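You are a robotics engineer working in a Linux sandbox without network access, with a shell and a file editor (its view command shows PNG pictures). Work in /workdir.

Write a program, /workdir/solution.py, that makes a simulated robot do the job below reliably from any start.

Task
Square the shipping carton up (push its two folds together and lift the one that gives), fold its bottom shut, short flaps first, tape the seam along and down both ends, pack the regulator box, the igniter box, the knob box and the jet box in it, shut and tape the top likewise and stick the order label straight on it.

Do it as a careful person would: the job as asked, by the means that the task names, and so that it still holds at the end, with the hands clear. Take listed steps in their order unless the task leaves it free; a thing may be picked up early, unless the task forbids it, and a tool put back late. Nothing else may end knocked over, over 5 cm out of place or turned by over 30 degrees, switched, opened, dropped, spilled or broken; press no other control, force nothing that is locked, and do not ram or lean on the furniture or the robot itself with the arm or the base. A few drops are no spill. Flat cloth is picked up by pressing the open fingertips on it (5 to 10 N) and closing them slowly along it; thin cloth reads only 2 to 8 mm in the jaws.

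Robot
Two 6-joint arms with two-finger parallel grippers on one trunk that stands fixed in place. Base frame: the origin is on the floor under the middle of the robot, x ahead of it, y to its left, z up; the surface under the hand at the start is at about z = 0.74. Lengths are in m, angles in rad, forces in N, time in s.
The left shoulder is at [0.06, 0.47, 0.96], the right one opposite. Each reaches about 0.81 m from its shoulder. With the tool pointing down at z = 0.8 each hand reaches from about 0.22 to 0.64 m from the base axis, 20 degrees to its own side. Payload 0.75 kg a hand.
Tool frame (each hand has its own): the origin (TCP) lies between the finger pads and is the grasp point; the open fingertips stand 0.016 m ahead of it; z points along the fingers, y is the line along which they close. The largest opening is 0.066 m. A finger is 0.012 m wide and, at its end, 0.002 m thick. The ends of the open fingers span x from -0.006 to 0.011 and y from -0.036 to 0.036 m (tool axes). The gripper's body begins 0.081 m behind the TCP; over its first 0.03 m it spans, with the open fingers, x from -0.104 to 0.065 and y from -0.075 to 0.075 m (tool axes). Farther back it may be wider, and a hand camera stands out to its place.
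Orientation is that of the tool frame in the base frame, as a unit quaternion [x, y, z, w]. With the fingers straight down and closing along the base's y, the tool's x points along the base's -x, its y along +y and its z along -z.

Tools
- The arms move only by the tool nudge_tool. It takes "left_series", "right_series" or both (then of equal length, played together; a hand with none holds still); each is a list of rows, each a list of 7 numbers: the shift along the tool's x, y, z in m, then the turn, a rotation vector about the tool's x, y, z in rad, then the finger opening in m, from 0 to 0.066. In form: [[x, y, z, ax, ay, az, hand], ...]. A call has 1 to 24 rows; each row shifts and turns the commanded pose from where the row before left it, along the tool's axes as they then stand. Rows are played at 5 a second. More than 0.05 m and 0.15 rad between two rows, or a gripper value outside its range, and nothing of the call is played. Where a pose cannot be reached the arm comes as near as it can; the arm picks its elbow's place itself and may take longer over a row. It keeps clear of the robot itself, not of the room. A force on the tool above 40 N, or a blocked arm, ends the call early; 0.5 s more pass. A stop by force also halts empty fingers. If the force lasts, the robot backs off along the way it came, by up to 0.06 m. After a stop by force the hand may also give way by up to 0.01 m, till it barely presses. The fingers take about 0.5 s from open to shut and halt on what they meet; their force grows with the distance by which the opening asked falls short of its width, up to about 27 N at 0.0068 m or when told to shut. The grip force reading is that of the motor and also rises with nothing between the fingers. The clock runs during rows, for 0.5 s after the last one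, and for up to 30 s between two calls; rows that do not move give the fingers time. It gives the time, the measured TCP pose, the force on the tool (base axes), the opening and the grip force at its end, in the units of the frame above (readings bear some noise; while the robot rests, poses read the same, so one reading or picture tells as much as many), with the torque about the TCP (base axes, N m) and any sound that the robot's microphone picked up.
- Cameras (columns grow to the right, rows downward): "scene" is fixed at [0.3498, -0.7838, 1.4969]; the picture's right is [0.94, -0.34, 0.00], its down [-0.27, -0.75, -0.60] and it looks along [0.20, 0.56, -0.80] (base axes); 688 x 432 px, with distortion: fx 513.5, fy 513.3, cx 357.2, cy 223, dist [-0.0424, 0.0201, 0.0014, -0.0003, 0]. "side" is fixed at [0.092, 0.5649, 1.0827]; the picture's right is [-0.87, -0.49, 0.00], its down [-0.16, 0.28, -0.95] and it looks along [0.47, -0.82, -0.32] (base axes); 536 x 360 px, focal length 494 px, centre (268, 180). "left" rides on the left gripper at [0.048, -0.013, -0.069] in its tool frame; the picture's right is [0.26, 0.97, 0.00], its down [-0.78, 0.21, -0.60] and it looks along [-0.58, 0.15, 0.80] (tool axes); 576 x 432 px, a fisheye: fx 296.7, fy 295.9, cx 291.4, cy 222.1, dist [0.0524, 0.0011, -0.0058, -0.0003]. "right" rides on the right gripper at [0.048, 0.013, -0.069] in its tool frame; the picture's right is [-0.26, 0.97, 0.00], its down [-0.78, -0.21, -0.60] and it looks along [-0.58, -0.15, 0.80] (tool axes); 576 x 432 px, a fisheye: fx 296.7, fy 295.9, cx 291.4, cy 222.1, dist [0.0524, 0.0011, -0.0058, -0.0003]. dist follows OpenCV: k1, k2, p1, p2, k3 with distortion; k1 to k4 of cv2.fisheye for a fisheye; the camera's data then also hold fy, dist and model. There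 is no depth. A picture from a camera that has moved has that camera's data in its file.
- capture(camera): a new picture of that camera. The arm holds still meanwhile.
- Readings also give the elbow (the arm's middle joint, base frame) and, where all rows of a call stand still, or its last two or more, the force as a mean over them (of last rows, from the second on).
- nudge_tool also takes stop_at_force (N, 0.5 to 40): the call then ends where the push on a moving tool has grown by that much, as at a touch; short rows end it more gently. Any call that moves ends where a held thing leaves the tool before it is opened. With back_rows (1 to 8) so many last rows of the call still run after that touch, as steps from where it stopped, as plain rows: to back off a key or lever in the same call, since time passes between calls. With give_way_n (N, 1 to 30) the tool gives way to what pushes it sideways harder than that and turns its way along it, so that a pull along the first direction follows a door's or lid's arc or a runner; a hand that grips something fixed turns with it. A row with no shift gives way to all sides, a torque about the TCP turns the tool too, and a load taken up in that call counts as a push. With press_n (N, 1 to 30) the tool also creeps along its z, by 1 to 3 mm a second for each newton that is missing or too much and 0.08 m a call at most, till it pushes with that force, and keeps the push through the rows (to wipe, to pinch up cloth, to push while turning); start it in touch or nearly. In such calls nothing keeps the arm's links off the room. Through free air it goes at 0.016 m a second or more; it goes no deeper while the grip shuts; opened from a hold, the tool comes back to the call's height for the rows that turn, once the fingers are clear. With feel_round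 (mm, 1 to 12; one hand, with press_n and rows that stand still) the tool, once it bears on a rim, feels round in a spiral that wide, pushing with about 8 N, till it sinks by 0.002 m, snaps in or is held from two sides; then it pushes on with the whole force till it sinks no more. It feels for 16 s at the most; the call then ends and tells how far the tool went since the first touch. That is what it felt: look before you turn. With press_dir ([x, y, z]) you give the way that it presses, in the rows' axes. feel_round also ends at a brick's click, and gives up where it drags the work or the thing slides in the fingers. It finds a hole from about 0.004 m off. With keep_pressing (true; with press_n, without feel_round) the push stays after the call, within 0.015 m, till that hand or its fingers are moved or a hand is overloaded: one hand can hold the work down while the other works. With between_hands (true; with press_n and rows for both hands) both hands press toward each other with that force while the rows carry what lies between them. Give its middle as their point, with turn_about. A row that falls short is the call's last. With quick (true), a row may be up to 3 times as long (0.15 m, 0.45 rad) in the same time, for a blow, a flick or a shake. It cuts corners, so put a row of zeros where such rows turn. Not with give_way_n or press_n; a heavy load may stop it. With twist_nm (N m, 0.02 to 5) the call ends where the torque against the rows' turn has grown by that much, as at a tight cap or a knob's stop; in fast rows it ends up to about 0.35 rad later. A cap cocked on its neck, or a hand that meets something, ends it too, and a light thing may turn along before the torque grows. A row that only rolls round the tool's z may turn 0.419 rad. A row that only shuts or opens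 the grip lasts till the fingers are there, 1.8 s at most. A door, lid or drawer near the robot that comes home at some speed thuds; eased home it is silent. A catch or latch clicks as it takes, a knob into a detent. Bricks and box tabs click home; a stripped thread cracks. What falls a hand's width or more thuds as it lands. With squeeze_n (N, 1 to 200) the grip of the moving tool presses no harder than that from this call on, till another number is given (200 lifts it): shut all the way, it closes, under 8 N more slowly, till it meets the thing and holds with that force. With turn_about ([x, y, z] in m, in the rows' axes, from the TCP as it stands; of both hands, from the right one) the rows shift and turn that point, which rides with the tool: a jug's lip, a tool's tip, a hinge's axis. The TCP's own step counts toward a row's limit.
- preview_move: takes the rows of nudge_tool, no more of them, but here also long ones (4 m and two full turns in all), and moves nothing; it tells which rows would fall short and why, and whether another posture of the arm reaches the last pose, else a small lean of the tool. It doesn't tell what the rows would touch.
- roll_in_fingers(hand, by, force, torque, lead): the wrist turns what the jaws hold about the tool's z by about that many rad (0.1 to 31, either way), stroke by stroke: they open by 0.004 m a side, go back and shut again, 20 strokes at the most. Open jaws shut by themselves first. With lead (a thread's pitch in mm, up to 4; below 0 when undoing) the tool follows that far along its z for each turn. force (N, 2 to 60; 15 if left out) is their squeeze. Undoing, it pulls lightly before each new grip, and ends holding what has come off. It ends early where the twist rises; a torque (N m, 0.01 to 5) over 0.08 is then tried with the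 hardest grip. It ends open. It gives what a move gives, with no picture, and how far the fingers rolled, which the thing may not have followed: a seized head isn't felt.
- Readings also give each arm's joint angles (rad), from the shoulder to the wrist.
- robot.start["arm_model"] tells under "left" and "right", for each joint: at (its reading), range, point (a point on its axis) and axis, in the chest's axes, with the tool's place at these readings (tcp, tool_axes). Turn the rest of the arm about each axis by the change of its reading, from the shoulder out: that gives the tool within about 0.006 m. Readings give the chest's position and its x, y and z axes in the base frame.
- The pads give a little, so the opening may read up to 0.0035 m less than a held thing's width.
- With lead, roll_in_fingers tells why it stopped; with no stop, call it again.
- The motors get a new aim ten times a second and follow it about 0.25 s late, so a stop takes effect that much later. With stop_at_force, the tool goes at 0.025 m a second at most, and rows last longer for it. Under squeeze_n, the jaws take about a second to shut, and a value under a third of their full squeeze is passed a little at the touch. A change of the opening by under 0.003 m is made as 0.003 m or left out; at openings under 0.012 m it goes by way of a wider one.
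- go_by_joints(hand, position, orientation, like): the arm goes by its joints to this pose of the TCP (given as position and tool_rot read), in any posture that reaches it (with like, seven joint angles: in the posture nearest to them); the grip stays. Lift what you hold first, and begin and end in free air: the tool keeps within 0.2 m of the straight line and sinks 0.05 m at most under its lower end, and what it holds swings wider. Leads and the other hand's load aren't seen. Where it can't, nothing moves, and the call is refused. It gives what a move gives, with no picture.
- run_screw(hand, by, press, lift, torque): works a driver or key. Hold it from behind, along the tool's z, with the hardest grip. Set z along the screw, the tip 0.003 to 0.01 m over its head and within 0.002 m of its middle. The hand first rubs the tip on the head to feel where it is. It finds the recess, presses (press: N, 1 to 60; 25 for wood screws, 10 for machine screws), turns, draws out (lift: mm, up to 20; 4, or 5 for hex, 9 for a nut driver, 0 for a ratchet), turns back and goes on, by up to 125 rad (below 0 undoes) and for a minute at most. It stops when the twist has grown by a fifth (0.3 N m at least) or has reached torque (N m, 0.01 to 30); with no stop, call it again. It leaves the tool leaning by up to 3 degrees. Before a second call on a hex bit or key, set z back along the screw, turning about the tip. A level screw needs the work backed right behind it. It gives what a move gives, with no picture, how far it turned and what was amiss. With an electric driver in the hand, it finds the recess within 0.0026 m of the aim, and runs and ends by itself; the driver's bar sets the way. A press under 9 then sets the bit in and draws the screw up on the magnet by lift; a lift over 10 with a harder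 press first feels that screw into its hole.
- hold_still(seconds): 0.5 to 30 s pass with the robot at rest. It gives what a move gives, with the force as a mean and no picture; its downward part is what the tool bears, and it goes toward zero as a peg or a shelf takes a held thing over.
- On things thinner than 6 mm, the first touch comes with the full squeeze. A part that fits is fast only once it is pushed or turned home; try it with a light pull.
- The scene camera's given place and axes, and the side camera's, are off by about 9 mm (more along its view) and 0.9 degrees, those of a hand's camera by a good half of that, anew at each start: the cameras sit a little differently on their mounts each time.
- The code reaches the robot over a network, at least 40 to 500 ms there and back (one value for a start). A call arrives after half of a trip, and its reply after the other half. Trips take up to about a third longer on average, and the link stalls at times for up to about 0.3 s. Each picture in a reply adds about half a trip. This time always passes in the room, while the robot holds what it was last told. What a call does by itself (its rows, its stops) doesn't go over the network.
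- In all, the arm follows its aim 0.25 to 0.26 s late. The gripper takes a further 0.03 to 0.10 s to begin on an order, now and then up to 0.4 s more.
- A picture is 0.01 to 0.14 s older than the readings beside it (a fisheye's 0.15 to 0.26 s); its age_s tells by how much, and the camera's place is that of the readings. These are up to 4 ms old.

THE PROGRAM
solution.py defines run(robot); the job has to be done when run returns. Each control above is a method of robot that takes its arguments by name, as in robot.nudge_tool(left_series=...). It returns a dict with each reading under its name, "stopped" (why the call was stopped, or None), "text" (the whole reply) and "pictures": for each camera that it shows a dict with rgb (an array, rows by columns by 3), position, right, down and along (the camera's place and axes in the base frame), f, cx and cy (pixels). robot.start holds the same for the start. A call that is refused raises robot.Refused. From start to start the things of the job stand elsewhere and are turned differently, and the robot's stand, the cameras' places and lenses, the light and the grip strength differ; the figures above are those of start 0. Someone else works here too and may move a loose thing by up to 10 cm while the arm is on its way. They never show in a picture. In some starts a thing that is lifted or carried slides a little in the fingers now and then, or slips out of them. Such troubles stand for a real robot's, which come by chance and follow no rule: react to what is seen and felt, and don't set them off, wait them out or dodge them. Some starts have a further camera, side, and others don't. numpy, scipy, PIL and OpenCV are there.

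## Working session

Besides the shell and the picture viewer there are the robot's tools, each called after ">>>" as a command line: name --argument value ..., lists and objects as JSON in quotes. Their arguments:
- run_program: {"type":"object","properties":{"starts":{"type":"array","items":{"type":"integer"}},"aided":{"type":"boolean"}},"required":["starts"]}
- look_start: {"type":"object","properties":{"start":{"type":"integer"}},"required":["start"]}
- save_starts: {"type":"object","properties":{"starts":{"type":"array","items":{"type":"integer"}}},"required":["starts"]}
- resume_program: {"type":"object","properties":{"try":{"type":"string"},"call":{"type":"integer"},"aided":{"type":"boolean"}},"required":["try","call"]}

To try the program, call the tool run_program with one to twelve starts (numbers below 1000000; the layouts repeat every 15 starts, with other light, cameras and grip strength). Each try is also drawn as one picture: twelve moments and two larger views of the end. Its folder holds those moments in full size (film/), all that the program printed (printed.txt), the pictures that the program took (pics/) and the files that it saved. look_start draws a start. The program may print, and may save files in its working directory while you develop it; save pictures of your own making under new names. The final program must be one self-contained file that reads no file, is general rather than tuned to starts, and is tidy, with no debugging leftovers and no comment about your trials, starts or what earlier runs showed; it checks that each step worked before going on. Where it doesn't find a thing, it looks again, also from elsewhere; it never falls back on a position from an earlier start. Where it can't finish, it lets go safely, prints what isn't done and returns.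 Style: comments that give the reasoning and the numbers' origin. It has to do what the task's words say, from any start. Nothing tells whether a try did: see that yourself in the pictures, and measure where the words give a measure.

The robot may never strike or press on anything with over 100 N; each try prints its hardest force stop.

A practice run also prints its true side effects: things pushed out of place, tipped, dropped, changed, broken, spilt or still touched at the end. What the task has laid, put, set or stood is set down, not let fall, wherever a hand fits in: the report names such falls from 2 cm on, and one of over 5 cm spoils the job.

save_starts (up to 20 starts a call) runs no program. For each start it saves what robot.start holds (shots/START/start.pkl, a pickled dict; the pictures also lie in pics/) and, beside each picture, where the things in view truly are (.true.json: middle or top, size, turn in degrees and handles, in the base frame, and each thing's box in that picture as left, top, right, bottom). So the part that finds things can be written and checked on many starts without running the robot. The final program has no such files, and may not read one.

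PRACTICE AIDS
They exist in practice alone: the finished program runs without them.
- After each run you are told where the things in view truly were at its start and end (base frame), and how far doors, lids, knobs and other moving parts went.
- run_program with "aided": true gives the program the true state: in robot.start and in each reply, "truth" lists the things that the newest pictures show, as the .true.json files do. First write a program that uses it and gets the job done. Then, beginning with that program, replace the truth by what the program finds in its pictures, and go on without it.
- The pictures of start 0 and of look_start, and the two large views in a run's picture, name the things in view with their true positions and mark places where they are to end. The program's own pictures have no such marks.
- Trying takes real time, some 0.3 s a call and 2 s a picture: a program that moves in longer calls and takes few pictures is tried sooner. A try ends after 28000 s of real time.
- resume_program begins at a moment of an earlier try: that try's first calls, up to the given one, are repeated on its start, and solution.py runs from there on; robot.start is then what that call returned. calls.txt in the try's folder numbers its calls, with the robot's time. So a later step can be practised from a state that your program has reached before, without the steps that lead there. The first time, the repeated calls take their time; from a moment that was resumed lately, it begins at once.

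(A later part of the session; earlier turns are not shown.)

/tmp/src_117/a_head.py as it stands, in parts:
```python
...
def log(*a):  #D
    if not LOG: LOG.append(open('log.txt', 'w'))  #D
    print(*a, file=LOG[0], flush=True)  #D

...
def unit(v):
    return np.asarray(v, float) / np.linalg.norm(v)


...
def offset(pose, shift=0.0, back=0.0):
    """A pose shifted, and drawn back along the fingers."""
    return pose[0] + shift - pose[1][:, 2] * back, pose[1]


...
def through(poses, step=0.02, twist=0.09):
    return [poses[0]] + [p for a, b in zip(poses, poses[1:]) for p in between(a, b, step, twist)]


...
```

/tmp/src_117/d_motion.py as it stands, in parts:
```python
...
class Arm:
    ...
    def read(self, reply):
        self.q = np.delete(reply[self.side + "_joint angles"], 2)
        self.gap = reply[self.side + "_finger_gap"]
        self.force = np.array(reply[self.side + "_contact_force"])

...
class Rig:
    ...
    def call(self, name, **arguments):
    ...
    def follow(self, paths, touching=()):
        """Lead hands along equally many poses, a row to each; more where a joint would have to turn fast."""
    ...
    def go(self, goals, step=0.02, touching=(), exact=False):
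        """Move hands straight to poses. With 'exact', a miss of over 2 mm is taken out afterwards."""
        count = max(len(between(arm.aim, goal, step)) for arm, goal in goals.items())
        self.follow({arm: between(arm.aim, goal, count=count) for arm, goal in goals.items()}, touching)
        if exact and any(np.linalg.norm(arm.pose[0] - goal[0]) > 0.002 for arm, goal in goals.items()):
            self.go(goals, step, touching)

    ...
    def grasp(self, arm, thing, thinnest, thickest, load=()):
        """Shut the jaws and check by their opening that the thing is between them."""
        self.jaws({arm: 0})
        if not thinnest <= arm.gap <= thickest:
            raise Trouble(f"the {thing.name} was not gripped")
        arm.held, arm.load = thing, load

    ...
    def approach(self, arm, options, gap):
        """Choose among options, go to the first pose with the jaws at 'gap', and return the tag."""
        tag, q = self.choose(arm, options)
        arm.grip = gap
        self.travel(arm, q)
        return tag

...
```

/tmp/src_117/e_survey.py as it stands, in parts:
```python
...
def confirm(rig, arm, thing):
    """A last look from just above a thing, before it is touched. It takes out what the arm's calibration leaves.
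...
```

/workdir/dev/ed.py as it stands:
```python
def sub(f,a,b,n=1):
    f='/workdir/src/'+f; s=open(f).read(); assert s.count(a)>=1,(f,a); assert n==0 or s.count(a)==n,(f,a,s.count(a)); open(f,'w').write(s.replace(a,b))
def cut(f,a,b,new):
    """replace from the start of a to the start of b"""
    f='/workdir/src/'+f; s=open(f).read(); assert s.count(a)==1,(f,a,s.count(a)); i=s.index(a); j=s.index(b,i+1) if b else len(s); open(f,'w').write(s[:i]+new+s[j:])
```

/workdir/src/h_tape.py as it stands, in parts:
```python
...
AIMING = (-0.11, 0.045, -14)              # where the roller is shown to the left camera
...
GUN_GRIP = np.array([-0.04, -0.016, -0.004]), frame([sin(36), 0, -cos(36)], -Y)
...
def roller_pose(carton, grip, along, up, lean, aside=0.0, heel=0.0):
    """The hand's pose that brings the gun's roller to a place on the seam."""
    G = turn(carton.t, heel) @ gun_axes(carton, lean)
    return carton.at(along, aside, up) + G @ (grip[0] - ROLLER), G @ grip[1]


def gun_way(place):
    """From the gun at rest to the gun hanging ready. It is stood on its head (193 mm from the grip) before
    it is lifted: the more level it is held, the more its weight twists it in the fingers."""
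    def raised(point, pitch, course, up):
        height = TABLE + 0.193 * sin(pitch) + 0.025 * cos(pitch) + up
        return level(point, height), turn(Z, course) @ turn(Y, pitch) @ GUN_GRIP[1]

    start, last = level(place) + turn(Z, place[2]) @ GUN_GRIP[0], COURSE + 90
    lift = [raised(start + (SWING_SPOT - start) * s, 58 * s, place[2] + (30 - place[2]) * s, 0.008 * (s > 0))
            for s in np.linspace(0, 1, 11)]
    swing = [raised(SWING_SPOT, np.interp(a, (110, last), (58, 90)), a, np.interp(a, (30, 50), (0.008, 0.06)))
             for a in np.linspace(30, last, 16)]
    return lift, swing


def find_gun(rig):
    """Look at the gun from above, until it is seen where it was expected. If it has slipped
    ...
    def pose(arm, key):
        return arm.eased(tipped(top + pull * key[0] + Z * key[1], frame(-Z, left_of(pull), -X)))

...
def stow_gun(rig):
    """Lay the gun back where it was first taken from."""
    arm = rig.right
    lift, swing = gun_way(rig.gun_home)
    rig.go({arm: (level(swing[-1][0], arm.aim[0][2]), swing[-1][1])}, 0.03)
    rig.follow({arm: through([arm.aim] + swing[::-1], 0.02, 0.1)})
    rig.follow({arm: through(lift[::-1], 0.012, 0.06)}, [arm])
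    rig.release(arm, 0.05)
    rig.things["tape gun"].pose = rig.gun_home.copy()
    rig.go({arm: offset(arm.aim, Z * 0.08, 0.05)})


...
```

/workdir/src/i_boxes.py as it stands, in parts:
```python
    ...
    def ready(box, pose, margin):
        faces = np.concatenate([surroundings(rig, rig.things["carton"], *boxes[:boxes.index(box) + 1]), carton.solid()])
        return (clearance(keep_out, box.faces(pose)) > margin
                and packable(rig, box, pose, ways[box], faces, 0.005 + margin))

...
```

```bash
cd /workdir && for d in runs/132_*; do echo == $d; RUN=$(basename $d) dev/lg "roller|REALIGN|MISHAP|AGAIN|stroke|taped|NO CHAIN|gun home|TROUBLE|gun search" 130; done; cat src/i_boxes.py src/j_label.py | grep -v "#D$"
```

```text
== runs/132_start1047
 gun search [103 29 0 0] [0.476 -0.571 -7.882] None
 roller 18 -3 seam 1 tilt 6.4 0.94 47 0.39
 roller 3 2 seam 1 tilt 0.0 0.96 47 0.38
MISHAP TEST
taped [0.22 0 0] False
AGAIN shut and tape the bottom
REALIGN [-0.021 -0.033 0.228]
 gun search [110 31 0 0] [0.482 -0.571 -6.881] None
 roller 16 -1 seam -3 tilt 4.3 0.96 47 0.4
 roller 0 6 seam -3 tilt 1.4 0.95 47 0.41
 roller -4 0 seam -3 tilt -0.7 0.97 47 0.4
stroke rip | rip rip, rip, rip rip, rip rip, rip, rip | rip | rip | 0.1 0.0
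taped [1 1 1] True
== runs/132_start1058
 gun search [83 0 0 0] [0.618 -0.595 18.688] None
 roller 28 1 seam -3 tilt 9.7 0.88 48 0.27
 roller -3 0 seam -3 tilt 0.4 0.98 48 0.26
MISHAP TEST
taped [0.28 0 0] False
AGAIN shut and tape the bottom
REALIGN [-0.025 -0.024 1.965]
 gun search [81 18 0 0] [0.621 -0.594 19.177] None
 roller 40 -1 seam -6 tilt 14.0 0.83 50 0.24
 roller -3 5 seam -6 tilt 0.0 0.96 47 0.25
stroke rip | rip rip, rip, rip rip, rip rip, rip, rip, rip | rip | rip | 0.106 0.0003
taped [1 1 1] True
# ---------------------------------------------------------------- the boxes

# Two stacks on the seam's line, clear of the left short flap's swing (which comes within 0.04 of the middle).
# For each box: its place along the seam, the box below, and whether it lies across the seam.
PACKING = {"regulator box": (-0.065, None, 0), "igniter box": (-0.066, "regulator box", 0),
           "knob box": (0.014, None, 0), "jet box": (0.008, "knob box", 1)}


def box_grip(box, course, tilt, slide=0.0):
    """A grip on a box's upper 20 mm, as a tool pose in the box's own axes.
    The hand leans by 'tilt' toward its bulky side."""
    a = heading(course)
    point = Z * max(box.size[2] - 0.02, 0.01) + a * slide
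    return tipped(point, frame(-Z * cos(tilt) - a * sin(tilt), left_of(a), a))


def breadth(box, closing):
    """How far apart the fingers, 12 mm wide, meet a box when they shut along a direction in its axes."""
    side = np.abs(closing[:2]).argmax()
    return (box.size[side] + 0.012 * abs(closing[1 - side])) / abs(closing[side])


def box_grips(box, skews=(0,)):
    """All grips that leave 5 mm of the jaws' opening to spare, the plainest first."""
    tilts, slides = (0, 15, -15, 30, -30, 45, -45, -53), (0, 0.022, -0.022)
    grips = [(abs(tilt) / 60 + abs(slide) * 20 + abs(skew) / 10, box_grip(box, 90 * quarter + skew, tilt, slide))
             for quarter, skew, tilt, slide in product(range(4), skews, tilts, slides)
             if abs(slide) < box.size[quarter % 2] / 2 - 0.015]
    return [grip for _, grip in sorted(grips, key=lambda g: g[0]) if breadth(box, grip[1][:, 1]) < 0.061]


def holding(grip, pose, z=TABLE):
    """The hand's pose while it holds a box at a pose."""
    return level(pose, z) + turn(Z, pose[2]) @ grip[0], turn(Z, pose[2]) @ grip[1]


def way_to(grip, pose):
    """The hand's way down to a box on the table. It runs along the fingers, and so also under the label."""
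    end = holding(grip, pose)
    return [offset(end, Z * 0.015, 0.085), offset(end, Z * 0.015), end]


def usable(arm, way, faces, least=0.008):
    """Whether the open hand can follow a way, with its wrist bent forward, and keeps clear of some faces."""
    return (arm.reaches(through(way, 0.03))
            and all(clearance(hand_balls(pose, OPEN), faces) > least for pose in through(way, 0.025)))


def surroundings(rig, *skip):
    """Faces of all but the table top and the things to skip."""
    return rig.faces(*skip)[1:]


def packing_ways(rig, box, carton):
    """Grips for packing a box, each with the hand's way down into the carton, the roomiest first.
    The jaws shut across the seam, for the hand is narrow enough only that way."""
    along, below, across = PACKING[box.name]
    z = TABLE + 2 * CARD + ({**rig.things, **rig.packed}[below].size[2] if below else 0)
    found = []
    for half_turn, lean in product((0, 180), range(5, 41, 5)):
        grip = box_grip(box, 90 * across, lean * cos(half_turn))
        end = holding(grip, [*carton.at(along)[:2], carton.pose[2] + half_turn - 90 * across], z)
        # The way begins 25 mm above the tips of the flaps, nearer to the middle of the opening.
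        way = [offset(end, level(-0.35 * along * carton.t, 0.955 - z)), offset(end, Z * 0.03), end]
        if rig.left.reaches(way):
            room = min(clearance(hand_balls(pose, OPEN)[:len(BODY)], carton.faces()) for pose in through(way))
            found.append((room, grip, way))
    found.sort(key=lambda entry: -entry[0])
    return [(grip, way) for room, grip, way in found if room > min(0.01, found[0][0] - 0.001)]


def slide_in_hand(rig, arm, grip):
    """How far the held box lies from where the grip should have it, along the pads; None if it does not show there."""
    shot, axes = rig.look(arm), arm.pose[1] @ grip[1].T
    box, middle, along = copy.copy(arm.held), arm.pose[0] - axes @ grip[0], unit(left_of(arm.pose[1][:, 1]))
    box.z, slides = middle[2], np.arange(-0.054, 0.055, 0.002)   # So far out, the pads still get the longest box.
    poses = [np.append((middle + along * slide)[:2], bearing(axes[:, 0])) for slide in slides]
    pairs = [shot.straddle(box, 0.003, pose) for pose in poses]
    for _ in range(2):
        # Edges tell a small slide best and the whole patch a large one. The edges that run
        # along the pads fit at any slide, so a small one is preferred.
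        edges = np.array([shot.contrast(box, points[None])[0] for points in pairs])
        scores = edges + shot.overlaps(box, poses) / 2 - 5 * np.abs(slides)
        if scores.max() > 0.35:
            return along * slides[scores.argmax()]
        shot.brighten(0.5)   # The hand's own shadow takes up to 40 % of the light.
    return None


def take_box(rig, arm, box, grip):
    rig.approach(arm, [(0, way_to(grip, box.pose), None)], OPEN)
    confirm(rig, arm, box)
    # The widest box leaves 5 mm on each side. A finger that lands on its top would tip it over as the jaws shut.
    for aside in (0, 0.004, -0.004):
        way = [offset(pose, pose[1][:, 1] * aside) for pose in way_to(grip, box.pose)]
        rig.go({arm: offset(way[1], back=0.018)}, exact=True)
        rig.follow({arm: through([arm.aim] + way[1:], 0.006)})
        if arm.pose[0][2] < way[2][0][2] + 0.008:
            break
        rig.shift({arm: Z * 0.02})
    else:
        raise Trouble(f"the fingers do not get round the {box.name}")
    closing, ends = grip[1][:, 1], (box.size[0] - box.size[1]) / 2
    rig.grasp(arm, box, box.size[np.abs(closing).argmax()] - 0.006, breadth(box, closing) + 0.004,
              [[*(grip[1].T @ ([x, 0, box.size[2] / 2] - grip[0])), 0.033] for x in (-ends, ends)])
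    slide = slide_in_hand(rig, arm, grip)
    if slide is None or np.linalg.norm(slide) > 0.011:   # It may have been moved since the last look.
        raise Trouble(f"the {box.name} sits askew in the fingers")
    # Raised straight up, it passes over no neighbour. From under the label or a flap it leaves along the fingers.
    upward, faces = through([way[2], offset(way[2], Z * 0.1)], 0.012), surroundings(rig, *loose_boxes(rig))
    hindered = any(clearance(hand_balls(pose, arm.gap, arm.load), faces) < 0.004 for pose in upward[2:])
    rig.follow({arm: through(way[::-1], 0.012) if hindered or not arm.postures(upward, arm.aim_q) else upward})


def put_box(rig, arm, grip, way):
    """Set the held box down at the end of a way, allowing for how it has slid in the fingers, and withdraw."""
    rig.approach(arm, [(0, way, None)], 0)
    rig.go({arm: way[0]}, exact=True)
    slide = slide_in_hand(rig, arm, grip)
    if slide is not None and np.linalg.norm(slide) > 0.005:   # Less is within the error of the measurement.
        way = way[:1] + [offset(pose, -slide) for pose in way[1:]]
    rig.go({arm: way[1]}, 0.012, exact=True)
    rig.go({arm: offset(way[2], -Z * 0.002)}, 0.004, [arm])
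    rig.release(arm, arm.gap + 0.016)
    rig.follow({arm: through(way[::-1], 0.012)})


def bring_box(rig, arm, box, grip, way):
    """Take a box to the end of a way. If that fails with the box in hand, it is put back where it lay."""
    rig.rest(rig.other(arm))
    take_box(rig, arm, box, grip)
    try:
        put_box(rig, arm, grip, way)
    finally:
        if arm.held:
            put_box(rig, arm, grip, way_to(grip, box.pose))


def packable(rig, box, pose, ways, faces, least=0.005):
    """Of the packing ways, one whose grip the left hand can take on a box at a pose: that pose
    (a box looks alike from several sides), the grip and the way. None if there is none."""
    for (grip, way), spin in product(ways, range(0, 360, box.symmetry)):
        if usable(rig.left, way_to(grip, pose + [0, 0, spin]), faces, least):
            return pose + [0, 0, spin], grip, way
    return None


def new_place(rig, arm, box, near, good, away=0.0):
    """A move (arm, box, grip, pose) to the free spot nearest to 'near' that is good(box, pose)
    and at least 'away' from the present one. None if there is none."""
    faces = surroundings(rig, box)
    # The balls are larger than the fingers, so a box that is hemmed in may still be taken where they just touch.
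    # At the end of its reach the hand has to lean straight away from its shoulder, however the box is turned.
    for least, skews in product((0.005, 0.001, -0.003), ((0,), (15, -15, 30, -30))):
        grips = [grip for grip in box_grips(box, skews) if usable(arm, way_to(grip, box.pose), faces, least)]
        if grips:
            break
    xs, ys = np.arange(rig.front + 0.03, 0.63, 0.015), np.arange(-0.03, rig.edge - 0.02, 0.015)
    spots = np.array(list(product(xs, ys, range(0, 180, 30))))
    for pose in sorted(spots, key=lambda p: np.linalg.norm(p[:2] - near[:2])) if grips else ():
        foot = box.rim(pose)[0, :, ::3].reshape(-1, 3)
        on_table = foot[:, 0].min() > rig.front + 0.005 and foot[:, 1].max() < rig.edge - 0.005
        if (on_table and np.linalg.norm((pose - box.pose)[:2]) >= away
                and clearance(np.pad(foot + Z * 0.01, ((0, 0), (0, 1))), faces) > 0.016 and good(box, pose)):
            for grip, spin in product(grips, range(0, 360, box.symmetry)):
                if usable(arm, way_to(grip, pose + [0, 0, spin]), faces):
                    return arm, box, grip, pose + [0, 0, spin]
    return None


def move_box(rig, arm, box, grip, pose):
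    bring_box(rig, arm, box, grip, way_to(grip, pose))
    box.pose = pose
    confirm(rig, arm, box)


def loose_boxes(rig):
    return [rig.things[name] for name in PACKING if name in rig.things]


def shove(rig, box, shots):
    """A box that shows its colour but fits no outline has fallen onto something and leans there.
    The shut fingers shove it some 5 cm on, to where there is most room, so that it drops flat."""
    points = grid(np.arange(*BOX_ZONE[:2], 0.005), np.arange(BOX_ZONE[2], rig.edge + 0.02, 0.005), TABLE + 0.03)
    votes = np.mean([sample(shot.colour(box.colour) * shot.lit, shot.pixels(points)) for shot in shots], axis=0)
    votes = cv2.GaussianBlur(votes, (0, 0), 4)
    if votes.max() < 0.12:   # Even the smallest box, with its labels, fills a fifth of such a patch.
        raise Trouble(f"the {box.name} is not to be seen")
    spot, faces, options = points.reshape(-1, 3)[votes.argmax()], surroundings(rig, box), []
    outward = unit(level(spot - SHOULDER["left"]))
    # The fingers come down 2 cm beyond the end of the longest box: low, or just over a box that it may lean on.
    for course, height, lean, roll in product(range(0, 360, 30), (0.015, 0.038, 0.046), (0, 20, 40), range(0, 360, 90)):
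        ahead, R = heading(course), frame(outward * sin(lean) - Z * cos(lean), turn(Z, roll) @ outward)
        start, goal = tipped(level(spot - ahead * 0.065, TABLE + height), R), spot + ahead * 0.06
        way = [offset(start, Z * 0.08), start, offset(start, ahead * 0.085)]
        room = min(clearance(np.array([[*goal, 0]]), faces), goal[0] - rig.front, rig.edge - goal[1])
        if all(clearance(hand_balls(pose, 0), faces) > 0.002 for pose in through(way)):
            options.append((5 * height + lean / 200 - 30 * room, way, way))
    way = rig.approach(rig.left, options, 0)
    rig.follow({rig.left: through(way, 0.006)}, [rig.left])


def review_boxes(rig):
    """Bring the boxes on the table up to date. One that has slipped may lie on another side.
    Their sides are much alike, so that is believed only if half an outline more (30 points) fits."""
    middle = np.mean([box.centre for box in loose_boxes(rig)], axis=0)
    shots = [rig.view(rig.left, middle + [-0.06, 0.05, 0.33], middle)]
    for box in loose_boxes(rig):
        was = box.pose.copy()
        if locate(shots, box) and np.linalg.norm((box.pose - was)[:2]) < 0.006 and refine(shots, box)[0] > 0.7:
            continue
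        guesses, views = [Box(box.name, up) for up in range(3)], list(shots)
        for eye in ([-0.16, -0.02, 0.26], [-0.02, 0.16, 0.26], [0, 0, 0.4]):
            views.append(rig.view(rig.left, box.centre + eye, box.centre))
            merits = [merit(find(views, guess, BOX_ZONE)) - 30 * (guess.size != box.size) for guess in guesses]
            if max(merits) > 0:
                rig.things[box.name] = guesses[np.argmax(merits)]
                break
        else:
            shove(rig, box, views)
            raise Trouble(f"the {box.name} did not lie flat")


def arrangement(rig, boxes, carton, keep_out):
    """Moves after which the boxes lie clear of some balls and can be packed in their order.
    Where the table is crowded, the nearest spots may lead to a dead end; then others are drawn by lot."""
    ways = {box: packing_ways(rig, box, carton) for box in boxes}
    start, lots = [box.pose for box in boxes], np.random.default_rng(0)

    def ready(box, pose, margin):
        faces = np.concatenate([surroundings(rig, rig.things["carton"], *boxes[:boxes.index(box) + 1]), carton.solid()])
        return (clearance(keep_out, box.faces(pose)) > margin
                and packable(rig, box, pose, ways[box], faces, 0.005 + margin))

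    def safe(box, pose):   # A box is set down up to 5 mm and 3 degrees amiss.
        return all(ready(box, pose + [0, 0, miss], 0.005) for miss in (0, -3, 3))

    def handy(box, pose):
        return usable(rig.left, way_to(box_grip(box, 0, 15), pose), surroundings(rig, box), 0.015)

    def moves(waiting, scatter):
        def near(box):
            return box.pose[:2] + lots.normal(0, scatter, 2)

        for box in waiting:
            yield new_place(rig, rig.left, box, near(box), safe)
        for box in waiting:   # What the left hand can hardly get at, the right one passes over.
            if not any(handy(box, box.pose + [0, 0, spin]) for spin in range(0, 360, box.symmetry)):
                yield new_place(rig, rig.right, box, box.pose, handy)
        for box in boxes:   # A box that is well placed may still be in another's way.
            if box not in waiting:
                yield new_place(rig, rig.left, box, near(box), safe, 0.06)

    for attempt in range(16):
        # The balls are larger than the fingers, so a box that is a hair too near may stay if nothing better is found.
        plan, margin = [], -0.006 * (attempt >= 4)
        for _ in range(8):
            order = lots.permutation(boxes) if attempt else boxes
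            waiting = [box for box in order if not ready(box, box.pose, margin)]
            move = waiting and next(filter(None, moves(waiting, 0.1 * (attempt > 0))), None)
            if not move:
                break
            plan.append(move)
            move[1].pose = move[3]
        for box, pose in zip(boxes, start):
            box.pose = pose
        if not waiting:
            return plan
    raise Trouble("the boxes cannot be laid ready")


def clearing_moves(rig):
    """Moves for the boxes that lie where the carton (0.15 from middle to corner) or the hands will go."""
    place = squaring_place(rig)
    lean = squaring_lean(rig, place)
    rims = [flat_carton(pose).rim()[..., ::2, :] for pose in np.linspace(rig.things["carton"].pose, place, 4)]
    keep_out = np.vstack([[[*level(centre, TABLE + 0.02), 0.165] for centre in (PIVOT, packing_spot(rig))],
                          np.pad(np.reshape(rims, (-1, 3)), ((0, 0), (0, 1)), constant_values=0.015),
                          hand_balls(stop_pose(place, lean, 30, OPEN), OPEN) + [0, 0, 0, 0.012],
                          hand_balls(stop_pose(place, lean, 52, 0), 0) + [0, 0, 0, 0.012]])
    carton = Carton(True, packing_spot(rig), COURSE, 90, (-22, 0, -22, 0))
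    return arrangement(rig, loose_boxes(rig), carton, keep_out)


def make_room(rig):
    for move in clearing_moves(rig):
        move_box(rig, *move)


def has_room(rig):
    review_boxes(rig)
    return not clearing_moves(rig)


def pack(rig, name):
    """Pack a box, by the grip that leaves the hand most room. Boxes that were moved meanwhile are first laid ready."""
    box, carton = rig.things[name], rig.things["carton"]
    for move in arrangement(rig, loose_boxes(rig), carton, np.zeros((1, 4))):
        move_box(rig, *move)
    ways, faces = packing_ways(rig, box, carton), surroundings(rig, box)
    for least in (0.015, 0.008, 0.002, -0.002):
        how = packable(rig, box, box.pose, ways, faces, least)
        if how:
            box.pose, grip, way = how
            return bring_box(rig, rig.left, box, grip, way)
    raise Trouble(f"the {name} cannot be packed from where it lies")


def packed(rig, name):
    """Whether the box's colour shows inside the carton, on a fifth of the size of its top.
    Its labels take up to two thirds of that, and glare may hide the rest from one side."""
    box, (carton, _) = rig.things[name], examine(rig, rig.things["carton"])
    inside = grid(np.arange(-0.11, 0.11, 0.002), np.arange(-0.075, 0.075, 0.002), 0) @ carton.axes.T + carton.centre
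    for eye in ((0.04, 0.01, 0.2), (0.1, -0.02, 0.24)):
        shot = rig.view(rig.left, carton.at(*eye), carton.centre)
        area = (sample(shot.colour(box.colour), shot.pixels(inside)) > 0.5).sum() * 0.002**2
        if area > 0.2 * box.size[0] * box.size[1]:
            rig.packed[name] = rig.things.pop(name)
            return True
    review_boxes(rig)
    return False


# ---------------------------------------------------------------- the label

def label_pose(point, course, pitch, side):
    """The left fingertips at a point, one over the other, pointing along a heading and down by 'pitch'."""
    return tipped(point, frame(heading(course) * cos(pitch) - Z * sin(pitch), Z * side))


def stick_label(rig):
    """Pinch the end that sticks out of the feeder, and lay the label beside the seam, parallel to it."""
    carton, label, (left, right) = realign(rig), rig.things["label"], rig.arms
    sight(rig, left, label)
    target, u = carton.at(0, 0.044), -carton.t   # the middle of the far long flap

    def taking(slant, side):
        a = label.axes[:, 0]
        end = label_pose(label.centre - a * (LABEL_HALF[0] - 0.016) - Z * 0.002, label.pose[2] + slant, 15, side)
        # The fingers take 16 mm of its free end, and peel it up and outward off its backing.
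        return [offset(end, Z * 0.08, 0.06), offset(end, -Z * 0.007, 0.05), end,
                offset(end, Z * 0.03 - a * 0.03), offset(end, Z * 0.13 - a * 0.06)]

    def laying(slant, side):
        # The label droops by 30 degrees, so its far end lands first; the hand then draws it out flat.
        return [label_pose(target - u * back + Z * up, bearing(u) + slant, 22, side)
                for up, back in ((0.11, 0.026), (0.05, 0.026), (0.025, 0.036), (0.008, 0.04))]

    def dab(along, across, up, axes):
        """The right fingertips over a point of the laid label."""
        return tipped(target + u * along + carton.v * across + Z * up, axes)

    options = []
    for roll in (0, -30, 30, 180, 150, -150):
        R = frame(-Z + carton.v * 0.6 - u * 0.15, turn(Z, roll) @ u)   # leaning away from the left hand
        way = [dab(0.06, -0.05, 0.14, R), dab(0.04, 0.022, 0, R), dab(-0.05, 0.022, 0, R)]
        options.append((abs(sin(roll)), way, R))
    pressing, options = rig.approach(right, options, 0), []
    for how in product((0, -15, 15, -30, -45, -60), (1, -1)):
        room = min(clearance(hand_balls(pose, 0.03)[:len(BODY)], rig.faces(label)) for pose in taking(*how))
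        options.append((abs(how[0]) / 100 + 100 * max(0, 0.015 - room), taking(*how) + laying(*how), how))
    how = rig.approach(left, options, 0.03)
    way = taking(*how)
    rig.go({left: way[1]}, exact=True)
    rig.go({left: way[2]}, 0.008, exact=True)
    rig.jaws({left: 0})
    rig.follow({left: through(way[2:], 0.006)})
    way = laying(*how)
    rig.go({left: way[0]}, exact=True)
    rig.go({left: way[1]}, 0.01, exact=True)
    rig.follow({left: through(way[1:], 0.005)}, [left])
    # The right hand holds the far end down while the left one lets go, and then presses the label on all over.
    rig.go({right: dab(0.04, 0, 0.03, pressing)}, exact=True)
    rig.go({right: dab(0.04, 0, -0.015, pressing)}, 0.005, [right])
    rig.jaws({left: 0.008})
    away = -heading(bearing(u) + how[0])
    way = [offset(left.aim, away * far + Z * up) for far, up in ((0.02, 0), (0.06, 0.01), (0.12, 0.08))]
    rig.follow({left: through([left.aim] + way, 0.005)})
    for along, across in product((0.04, 0, -0.042), (-0.022, 0.022)):
        way = [offset(right.aim, Z * 0.03), dab(along, across, 0.015, pressing), dab(along, across, -0.015, pressing)]
        rig.follow({right: through([right.aim] + way, 0.008)}, [right])
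    rig.shift({right: Z * 0.1})


def labelled(rig):
    """Whether the label lies on the carton's top. One that sticks over 5 degrees off straight can only be reported."""
    carton, _ = examine(rig, rig.things["carton"])
    stuck = Thing("label", "paper", label_shape, [*carton.at(0, 0.044)[:2], carton.pose[2]], carton.at()[2])
    eyes = stuck.centre + [[-0.06, 0.06, 0.22], [-0.12, -0.02, 0.24]]
    shots = (rig.view(rig.left, eye, stuck.centre) for eye in eyes)
    if not any(locate([shot], stuck) for shot in shots) or np.linalg.norm(stuck.centre - carton.at()) > 0.1:
        return False
    askew = abs(wrap(stuck.pose[2] - carton.pose[2], 180))
    if askew > 5:
        print(f"Not done: the label is {askew:.0f} degrees off straight, and it cannot be lifted again.")
    return True
```

```bash
cd /workdir && RUN=132_start1058 dev/lg SAVED; cat > /tmp/hook.py <<'E'
_fetch = fetch_gun
def probe(rig, tag):
    r = rig.call("capture", camera="scene")
    t = rig.now.get("red tape gun")
    if not t: return log("PROBE", tag, "unseen")
    d = np.array(t["centre"]) - t["handles"][0]
    p, R = rig.right.pose
    G = R @ GUN_GRIP[1].T
    log("PROBE", tag, "true", np.degrees(np.arcsin(-unit(d)[2])).round(1), "hand", np.degrees(np.arcsin(-G[2, 0])).round(1), t["foot_top_z"], "handle in hand", (G.T @ (t["handles"][0] - p) * 1000).round(), (G.T @ (t["centre"] - p) * 1000).round(), round(rig.clock))
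def fetch_gun(rig):
    arm = rig.right
    gun = find_gun(rig)
    lift, swing = gun_way(gun.pose)
    poses = [offset(lift[0], Z * 0.12)] + lift + swing + [roller_pose(rig.things["carton"], GUN_GRIP, *AIMING)]
    rig.approach(arm, [(0, poses, None)], 0.05)
    gun.swing = 20
    confirm(rig, arm, gun)
    lift, swing = gun_way(gun.pose)
    rig.go({arm: offset(lift[0], Z * 0.05)}, exact=True)
    rig.go({arm: lift[0]}, 0.01, exact=True)
    rig.grasp(arm, gun, 0.015, 0.036)
    rig.gun_home = gun.pose.copy()
    probe(rig, "grip")
    for i in range(0, 10, 2):
        rig.follow({arm: through(lift[i:i + 3], 0.012, 0.06)}, [arm]); probe(rig, f"lift{i+2}")
    for i in range(0, 15, 3):
        rig.follow({arm: through(swing[i:i + 4], 0.02, 0.1)}); probe(rig, f"swing{i+3}")
    raise SystemExit
E
dev/cfg "('132_start1058',5)" 6 /tmp/hook.py
```

```text
SAVED 0 132_start1058 call 47
SAVED 1 132_start1058 call 90
SAVED 2 132_start1058 call 118
SAVED 3 132_start1058 call 134
SAVED 4 132_start1058 call 147
SAVED 5 132_start1058 call 180
SAVED gun 132_start1058 call 209
SAVED gun 132_start1058 call 293
SAVED 6 132_start1058 call 345
```

>>> resume_program --try "132_start1058" --call 180 --aided true

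```text
start 1058: the program ran to its end; ended at 502 s after 55 calls; force stops 0; side effects: none; picture: runs/133_start1058/film.png
truly, at the start (base frame, m): shipping carton middle [0.439, -0.166, 0.742], turned -84.0 degrees; regulator box middle [0.401, 0.112, 0.759], turned -75.0 degrees; shipping carton inside top [0.395, -0.171, 0.828], turned -84.0 degrees; igniter box middle [0.501, 0.209, 0.755], turned 177.0 degrees; knob box middle [0.501, 0.091, 0.759], turned -97.0 degrees; jet box middle [0.434, 0.291, 0.753], turned -87.0 degrees; order label middle [0.668, 0.168, 0.815], turned -108.0 degrees; shipping carton left bottom flap middle [0.346, -0.14, 0.749], turned to 0.0 degrees (shut 90.0, open 0.0); shipping carton front bottom flap middle [0.346, -0.176, 0.742], turned to 0.0 degrees (shut 90.0, open 0.0); shipping carton left wall middle [0.436, -0.132, 0.749], turned to 2.0 degrees (shut 90.0, open 0.0); shipping carton left top flap middle [0.525, -0.123, 0.749], turned to 0.0 degrees (shut 90.0, open 0.0); shipping carton back bottom flap middle [0.363, -0.345, 0.752], turned to 0.0 degrees (shut 90.0, open 0.0); shipping carton front top flap middle [0.532, -0.157, 0.742], turned to 0.0 degrees (shut 90.0, open 0.0); shipping carton back wall middle [0.456, -0.336, 0.752], turned to 178.0 degrees (shut 90.0, open 0.0); shipping carton right bottom flap middle [0.37, -0.379, 0.745], turned to -0.0 degrees (shut 90.0, open 0.0); shipping carton right wall middle [0.459, -0.371, 0.745], turned to 2.0 degrees (shut 90.0, open 0.0)
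truly, at the end (base frame, m): shipping carton middle [0.353, -0.127, 0.876], turned -39.0 degrees; regulator box middle [0.404, 0.167, 0.759], turned -91.0 degrees; shipping carton inside top [0.408, -0.06, 0.921], turned -39.0 degrees; igniter box middle [0.501, 0.209, 0.755], turned 177.0 degrees; knob box middle [0.523, 0.118, 0.759], turned -61.0 degrees; jet box middle [0.434, 0.291, 0.753], turned -87.0 degrees; order label middle [0.668, 0.168, 0.815], turned -108.0 degrees; red tape gun middle [0.612, -0.592, 0.769], turned 19.0 degrees; brass flame ring middle [0.539, -1.001, 0.749], turned -90.0 degrees; burner cap middle [0.634, -1.001, 0.747], turned -90.0 degrees; rack post middle [0.539, 0.493, 0.806], turned -90.0 degrees; brass thumb nut middle [0.354, 0.493, 0.761], turned -90.0 degrees; rack post middle [0.539, 0.443, 0.806], turned -90.0 degrees; brass thumb nut middle [0.41, 0.493, 0.761], turned -90.0 degrees; brass thumb nut middle [0.466, 0.493, 0.761], turned -90.0 degrees
truly, parts that move: shipping carton left bottom flap turns from 90 (shut) to 0 (open) degrees: 0 at the start, 0 to 152.3 on the way, 88.9 at the end; shipping carton front bottom flap turns from 90 (shut) to 0 (open) degrees: 0 at the start, -2.5 to 90.3 on the way, 53.2 at the end; shipping carton left wall turns from 90 (shut) to 0 (open) degrees: 2 at the start, 2 to 135 on the way, 87.7 at the end; shipping carton left top flap turns from 90 (shut) to 0 (open) degrees: 0 at the start, 0 to 0 on the way, 0 at the end; shipping carton back bottom flap turns from 90 (shut) to 0 (open) degrees: 0 at the start, -1.7 to 90.3 on the way, 53.4 at the end; shipping carton front top flap turns from 90 (shut) to 0 (open) degrees: 0 at the start, -3.8 to 1.2 on the way, -0.2 at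 the end; shipping carton back wall turns from 90 (shut) to 0 (open) degrees: 178 at the start, 45 to 178 on the way, 92.3 at the end; shipping carton right bottom flap turns from 90 (shut) to 0 (open) degrees: -0 at the start, -0 to 155.6 on the way, 89.4 at the end
```

```bash
cd /workdir && dev/lg "PROBE" 200
```

```text
PROBE grip true -0.0 hand 0.3 [0.74, 0.798] handle in hand [-62 1 4] [31 19 5] 440
PROBE lift2 true 12.1 hand 12.4 [0.738, 0.865] handle in hand [-63 3 4] [31 19 3] 442
PROBE lift4 true 24.9 hand 24.1 [0.737, 0.923] handle in hand [-63 1 4] [30 19 2] 445
PROBE lift6 true 37.6 hand 35.7 [0.735, 0.974] handle in hand [-63 2 5] [31 19 1] 447
PROBE lift8 true 52.0 hand 47.0 [0.734, 1.016] handle in hand [-60 3 9] [33 19 -2] 449
PROBE lift10 true 67.3 hand 58.4 [0.736, 1.045] handle in hand [-57 2 13] [35 19 -5] 452
PROBE swing3 true 67.5 hand 58.2 [0.784, 1.095] handle in hand [-56 5 16] [36 21 -3] 455
PROBE swing6 true 68.5 hand 58.3 [0.79, 1.1] handle in hand [-54 5 19] [37 21 -1] 458
PROBE swing9 true 76.5 hand 68.7 [0.797, 1.11] handle in hand [-53 3 20] [38 20 1] 462
PROBE swing12 true 80.5 hand 79.1 [0.8, 1.11] handle in hand [-53 -1 21] [38 16 1] 465
PROBE swing15 true 74.9 hand 89.7 [0.799, 1.113] handle in hand [-55 -3 19] [37 13 -1] 468
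```

```bash
cd /workdir && python3 - <<'E'
exec(open('/workdir/dev/ed.py').read())
sub('h_tape.py','''def gun_way(place):
    """From the gun at rest to the gun hanging ready. It is stood on its head (193 mm from the grip) before
    it is lifted: the more level it is held, the more its weight twists it in the fingers."""''','''def gun_way(place, play=0.001):
    """From the gun at rest to the gun hanging ready. It is stood on its head (193 mm from the grip) before
    it is lifted, for its weight twists it in the fingers by whatever play the head has above the table."""''')
sub('h_tape.py','''0.008 * (s > 0))''','''play * (s > 0))''')
sub('h_tape.py','''np.interp(a, (30, 50), (0.008, 0.06))''','''np.interp(a, (30, 50), (play, 0.06))''')
sub('h_tape.py','''    lift, swing = gun_way(rig.gun_home)
''','''    lift, swing = gun_way(rig.gun_home, 0.008)   # Pushed along the table, the head would dig in.
''')
E
dev/cfg None 6
```

```text
(no output)
```

>>> run_program --starts '[1058,1047,1059,1036]' --aided false

```text
start 1058: the program ran to its end; ended at 1659 s after 688 calls; force stops 0; side effects: none; picture: runs/134_start1058/film.png
truly, at the start (base frame, m): shipping carton middle [0.439, -0.166, 0.742], turned -84.0 degrees; regulator box middle [0.401, 0.112, 0.759], turned -75.0 degrees; shipping carton inside top [0.395, -0.171, 0.828], turned -84.0 degrees; igniter box middle [0.501, 0.209, 0.755], turned 177.0 degrees; knob box middle [0.501, 0.091, 0.759], turned -97.0 degrees; jet box middle [0.434, 0.291, 0.753], turned -87.0 degrees; order label middle [0.668, 0.168, 0.815], turned -108.0 degrees; shipping carton left bottom flap middle [0.346, -0.14, 0.749], turned to 0.0 degrees (shut 90.0, open 0.0); shipping carton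 front bottom flap middle [0.346, -0.176, 0.742], turned to 0.0 degrees (shut 90.0, open 0.0); shipping carton left wall middle [0.436, -0.132, 0.749], turned to 2.0 degrees (shut 90.0, open 0.0); shipping carton left top flap middle [0.525, -0.123, 0.749], turned to 0.0 degrees (shut 90.0, open 0.0); shipping carton back bottom flap middle [0.363, -0.345, 0.752], turned to 0.0 degrees (shut 90.0, open 0.0); shipping carton front top flap middle [0.532, -0.157, 0.742], turned to 0.0 degrees (shut 90.0, open 0.0); shipping carton back wall middle [0.456, -0.336, 0.752], turned to 178.0 degrees (shut 90.0, open 0.0); shipping carton right bottom flap middle [0.37, -0.379, 0.745], turned to -0.0 degrees (shut 90.0, open 0.0); shipping carton right wall middle [0.459, -0.371, 0.745], turned to 2.0 degrees (shut 90.0, open 0.0)
truly, at the end (base frame, m): shipping carton middle [0.338, -0.163, 0.876], turned -38.0 degrees; regulator box middle [0.404, 0.165, 0.759], turned -91.0 degrees; shipping carton inside top [0.391, -0.094, 0.921], turned -38.0 degrees; igniter box middle [0.501, 0.209, 0.755], turned 177.0 degrees; knob box middle [0.526, 0.12, 0.759], turned -61.0 degrees; jet box middle [0.434, 0.291, 0.753], turned -87.0 degrees; order label middle [0.668, 0.168, 0.815], turned -108.0 degrees; rack post middle [0.539, 0.493, 0.806], turned -90.0 degrees; brass thumb nut middle [0.354, 0.493, 0.761], turned -90.0 degrees; brass thumb nut middle [0.41, 0.493, 0.761], turned -90.0 degrees; rack post middle [0.539, 0.443, 0.806], turned -90.0 degrees; brass thumb nut middle [0.466, 0.493, 0.761], turned -90.0 degrees
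truly, parts that move: shipping carton left bottom flap turns from 90 (shut) to 0 (open) degrees: 0 at the start, 0 to 152.5 on the way, 90.1 at the end; shipping carton front bottom flap turns from 90 (shut) to 0 (open) degrees: 0 at the start, -2.6 to 90.3 on the way, 89.9 at the end; shipping carton left wall turns from 90 (shut) to 0 (open) degrees: 2 at the start, 2 to 135 on the way, 87.8 at the end; shipping carton left top flap turns from 90 (shut) to 0 (open) degrees: 0 at the start, 0 to 0 on the way, 0 at the end; shipping carton back bottom flap turns from 90 (shut) to 0 (open) degrees: 0 at the start, -1.4 to 90.3 on the way, 90.3 at the end; shipping carton front top flap turns from 90 (shut) to 0 (open) degrees: 0 at the start, -4.2 to 2.8 on the way, 0.2 at the end; shipping carton back wall turns from 90 (shut) to 0 (open) degrees: 178 at the start, 45 to 178 on the way, 92.2 at the end; shipping carton right bottom flap turns from 90 (shut) to 0 (open) degrees: -0 at the start, -0 to 158.2 on the way, 90 at the end
again: shut and tape the bottom
Mishap in 'shut and tape the bottom': the tape has not taken
again: shut and tape the bottom
again: shut and tape the bottom
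again: shut and tape the bottom
again: shut and tape the bottom
Mishap with the tape gun: stopped in row 20 (right hand): the held thing left the tool; the commanded pose is now the measured one

start 1047: the program ran to its end; ended at 640 s after 295 calls; force stops 0; side effects: none; picture: runs/134_start1047/film.png
truly, at the start (base frame, m): shipping carton middle [0.383, -0.103, 0.742], turned -81.0 degrees; regulator box middle [0.384, 0.077, 0.759], turned -101.0 degrees; shipping carton inside top [0.339, -0.11, 0.828], turned -81.0 degrees; igniter box middle [0.414, 0.276, 0.755], turned -82.0 degrees; knob box middle [0.55, 0.029, 0.759], turned 5.0 degrees; jet box middle [0.409, 0.191, 0.753], turned -116.0 degrees; order label middle [0.572, 0.134, 0.815], turned -88.0 degrees; shipping carton left bottom flap middle [0.289, -0.082, 0.749], turned to 0.0 degrees (shut 90.0, open 0.0); shipping carton front bottom flap middle [0.29, -0.118, 0.742], turned to 0.0 degrees (shut 90.0, open 0.0); shipping carton left wall middle [0.377, -0.068, 0.749], turned to 2.0 degrees (shut 90.0, open 0.0); shipping carton back bottom flap middle [0.318, -0.285, 0.752], turned to 0.0 degrees (shut 90.0, open 0.0); shipping carton back wall middle [0.41, -0.27, 0.752], turned to 178.0 degrees (shut 90.0, open 0.0); shipping carton left top flap middle [0.466, -0.054, 0.749], turned to 0.0 degrees (shut 90.0, open 0.0); shipping carton front top flap middle [0.476, -0.088, 0.742], turned to 0.0 degrees (shut 90.0, open 0.0); shipping carton right bottom flap middle [0.327, -0.319, 0.745], turned to -0.0 degrees (shut 90.0, open 0.0); shipping carton right wall middle [0.416, -0.305, 0.745], turned to 2.0 degrees (shut 90.0, open 0.0)
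truly, at the end (base frame, m): shipping carton middle [0.357, -0.161, 0.876], turned -38.0 degrees; regulator box middle [0.322, 0.225, 0.759], turned 0.0 degrees; shipping carton inside top [0.411, -0.092, 0.921], turned -38.0 degrees; igniter box middle [0.414, 0.276, 0.755], turned -82.0 degrees; knob box middle [0.487, 0.195, 0.759], turned 1.0 degrees; jet box middle [0.41, 0.196, 0.753], turned -59.0 degrees; order label middle [0.572, 0.134, 0.815], turned -88.0 degrees; rack post middle [0.489, 0.493, 0.806], turned -90.0 degrees; rack post middle [0.489, 0.443, 0.806], turned -90.0 degrees; brass thumb nut middle [0.36, 0.493, 0.761], turned -90.0 degrees; brass thumb nut middle [0.416, 0.493, 0.761], turned -90.0 degrees; brass thumb nut middle [0.304, 0.493, 0.761], turned -90.0 degrees; short burner tube middle [0.39, 0.564, 0.749], turned -89.0 degrees; parts board middle [0.399, 0.469, 0.753], turned -90.0 degrees
truly, parts that move: shipping carton left bottom flap turns from 90 (shut) to 0 (open) degrees: 0 at the start, 0 to 154.9 on the way, 90 at the end; shipping carton front bottom flap turns from 90 (shut) to 0 (open) degrees: 0 at the start, -2 to 90.3 on the way, 90.2 at the end; shipping carton left wall turns from 90 (shut) to 0 (open) degrees: 2 at the start, 2 to 135 on the way, 88 at the end; shipping carton back bottom flap turns from 90 (shut) to 0 (open) degrees: 0 at the start, -0.3 to 90.3 on the way, 90.3 at the end; shipping carton back wall turns from 90 (shut) to 0 (open) degrees: 178 at the start, 45 to 178 on the way, 92 at the end; shipping carton left top flap turns from 90 (shut) to 0 (open) degrees: 0 at the start, 0 to 0 on the way, -0 at the end; shipping carton front top flap turns from 90 (shut) to 0 (open) degrees: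 0 at the start, -4.1 to 1.6 on the way, 0.3 at the end; shipping carton right bottom flap turns from 90 (shut) to 0 (open) degrees: -0 at the start, -0 to 155.2 on the way, 90 at the end

start 1059: the program ran to its end; ended at 1950 s after 857 calls; force stops 0; side effects: none; picture: runs/134_start1059/film.png
truly, at the start (base frame, m): shipping carton middle [0.454, -0.134, 0.742], turned -90.0 degrees; regulator box middle [0.346, 0.039, 0.759], turned -180.0 degrees; shipping carton inside top [0.409, -0.134, 0.828], turned -90.0 degrees; igniter box middle [0.525, 0.033, 0.755], turned -83.0 degrees; knob box middle [0.381, 0.23, 0.759], turned 145.0 degrees; jet box middle [0.473, 0.181, 0.753], turned -9.0 degrees; order label middle [0.574, 0.142, 0.815], turned -90.0 degrees; shipping carton left bottom flap middle [0.364, -0.098, 0.749], turned to 0.0 degrees (shut 90.0, open 0.0); shipping carton front bottom flap middle [0.36, -0.134, 0.742], turned to 0.0 degrees (shut 90.0, open 0.0); shipping carton left wall middle [0.454, -0.098, 0.749], turned to 2.0 degrees (shut 90.0, open 0.0); shipping carton back bottom flap middle [0.36, -0.303, 0.752], turned to 0.0 degrees (shut 90.0, open 0.0); shipping carton left top flap middle [0.544, -0.098, 0.749], turned to 0.0 degrees (shut 90.0, open 0.0); shipping carton back wall middle [0.454, -0.303, 0.752], turned to 178.0 degrees (shut 90.0, open 0.0); shipping carton front top flap middle [0.548, -0.134, 0.742], turned to 0.0 degrees (shut 90.0, open 0.0); shipping carton right bottom flap middle [0.364, -0.339, 0.745], turned to -0.0 degrees (shut 90.0, open 0.0); shipping carton right wall middle [0.454, -0.339, 0.745], turned to 2.0 degrees (shut 90.0, open 0.0)
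truly, at the end (base frame, m): shipping carton middle [0.357, -0.156, 0.876], turned -38.0 degrees; regulator box middle [0.314, 0.186, 0.759], turned -119.0 degrees; shipping carton inside top [0.411, -0.087, 0.921], turned -38.0 degrees; igniter box middle [0.527, 0.245, 0.755], turned -90.0 degrees; knob box middle [0.381, 0.23, 0.759], turned 145.0 degrees; jet box middle [0.469, 0.171, 0.753], turned -60.0 degrees; order label middle [0.574, 0.142, 0.815], turned -90.0 degrees; rack post middle [0.489, 0.493, 0.806], turned -90.0 degrees; rack post middle [0.489, 0.443, 0.806], turned -90.0 degrees; brass thumb nut middle [0.304, 0.493, 0.761], turned -90.0 degrees; short burner tube middle [0.39, 0.564, 0.749], turned -89.0 degrees; parts board middle [0.399, 0.469, 0.753], turned -90.0 degrees
truly, parts that move: shipping carton left bottom flap turns from 90 (shut) to 0 (open) degrees: 0 at the start, 0 to 156.1 on the way, 90 at the end; shipping carton front bottom flap turns from 90 (shut) to 0 (open) degrees: 0 at the start, -2.2 to 90.3 on the way, 89.9 at the end; shipping carton left wall turns from 90 (shut) to 0 (open) degrees: 2 at the start, 2 to 135 on the way, 87.7 at the end; shipping carton back bottom flap turns from 90 (shut) to 0 (open) degrees: 0 at the start, -1.5 to 90.3 on the way, 90.3 at the end; shipping carton left top flap turns from 90 (shut) to 0 (open) degrees: 0 at the start, 0 to 0 on the way, 0 at the end; shipping carton back wall turns from 90 (shut) to 0 (open) degrees: 178 at the start, 45 to 178 on the way, 92.3 at the end; shipping carton front top flap turns from 90 (shut) to 0 (open) degrees: 0 at the start, -4 to 2.2 on the way, -0.2 at the end; shipping carton right bottom flap turns from 90 (shut) to 0 (open) degrees: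 -0 at the start, -0 to 159.6 on the way, 90 at the end
again: shut and tape the bottom
again: shut and tape the bottom
Mishap in 'shut and tape the bottom': the tape has not taken
again: shut and tape the bottom
Mishap in 'shut and tape the bottom': the tape has not taken
again: shut and tape the bottom
again: shut and tape the bottom
again: shut and tape the bottom
again: shut and tape the bottom
Mishap in 'shut and tape the bottom': the tape has not taken
again: shut and tape the bottom
Gave up: it did not work in 8 attempts. Not done: shut and tape the bottom; turn the carton over; place it for packing; open its top wide; pack the regulator box; pack the igniter box; pack the knob box; pack the jet box; place it for taping again; fold the short top flaps; shut and tape the top; stick the label on; put the tape gun back

start 1036: the program ran to its end; ended at 640 s after 290 calls; force stops 0; side effects: none; picture: runs/134_start1036/film.png
truly, at the start (base frame, m): shipping carton middle [0.404, -0.049, 0.742], turned -91.0 degrees; regulator box middle [0.357, 0.283, 0.759], turned -21.0 degrees; shipping carton inside top [0.36, -0.048, 0.828], turned -91.0 degrees; igniter box middle [0.485, 0.325, 0.755], turned 178.0 degrees; knob box middle [0.428, 0.171, 0.759], turned 69.0 degrees; jet box middle [0.328, 0.143, 0.753], turned 31.0 degrees; order label middle [0.567, 0.304, 0.815], turned -99.0 degrees; shipping carton left bottom flap middle [0.315, -0.011, 0.749], turned to 0.0 degrees (shut 90.0, open 0.0); shipping carton front bottom flap middle [0.311, -0.046, 0.742], turned to 0.0 degrees (shut 90.0, open 0.0); shipping carton left wall middle [0.405, -0.013, 0.749], turned to 2.0 degrees (shut 90.0, open 0.0); shipping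 carton back bottom flap middle [0.307, -0.216, 0.752], turned to 0.0 degrees (shut 90.0, open 0.0); shipping carton back wall middle [0.4, -0.218, 0.752], turned to 178.0 degrees (shut 90.0, open 0.0); shipping carton left top flap middle [0.495, -0.016, 0.749], turned to 0.0 degrees (shut 90.0, open 0.0); shipping carton front top flap middle [0.498, -0.051, 0.742], turned to 0.0 degrees (shut 90.0, open 0.0); shipping carton back top flap middle [0.494, -0.221, 0.752], turned to 0.0 degrees (shut 90.0, open 0.0); label feeder middle [0.592, 0.3, 0.777], turned -99.0 degrees
truly, at the end (base frame, m): shipping carton middle [0.34, -0.145, 0.876], turned -40.0 degrees; regulator box middle [0.357, 0.283, 0.759], turned -21.0 degrees; shipping carton inside top [0.395, -0.078, 0.921], turned -40.0 degrees; igniter box middle [0.468, 0.34, 0.755], turned 177.0 degrees; knob box middle [0.471, 0.165, 0.759], turned 89.0 degrees; jet box middle [0.403, 0.178, 0.753], turned 150.0 degrees; order label middle [0.566, 0.303, 0.815], turned -98.0 degrees; rack post middle [0.489, 0.543, 0.806], turned -90.0 degrees; rack post middle [0.489, 0.593, 0.806], turned -90.0 degrees; brass thumb nut middle [0.416, 0.593, 0.761], turned -90.0 degrees
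truly, parts that move: shipping carton left bottom flap turns from 90 (shut) to 0 (open) degrees: 0 at the start, 0 to 164.5 on the way, 90.2 at the end; shipping carton front bottom flap turns from 90 (shut) to 0 (open) degrees: 0 at the start, -2.5 to 90.3 on the way, 90.1 at the end; shipping carton left wall turns from 90 (shut) to 0 (open) degrees: 2 at the start, 2 to 135 on the way, 87.7 at the end; shipping carton back bottom flap turns from 90 (shut) to 0 (open) degrees: 0 at the start, -1.1 to 90.3 on the way, 90.3 at the end; shipping carton back wall turns from 90 (shut) to 0 (open) degrees: 178 at the start, 45 to 178 on the way, 92.3 at the end; shipping carton left top flap turns from 90 (shut) to 0 (open) degrees: 0 at the start, 0 to 0 on the way, 0 at the end; shipping carton front top flap turns from 90 (shut) to 0 (open) degrees: 0 at the start, -3.7 to 1.3 on the way, -0.3 at the end; shipping carton back top flap turns from 90 (shut) to 0 (open) degrees: 0 at the start, 0 to 4.1 on the way, 1.7 at the end
```

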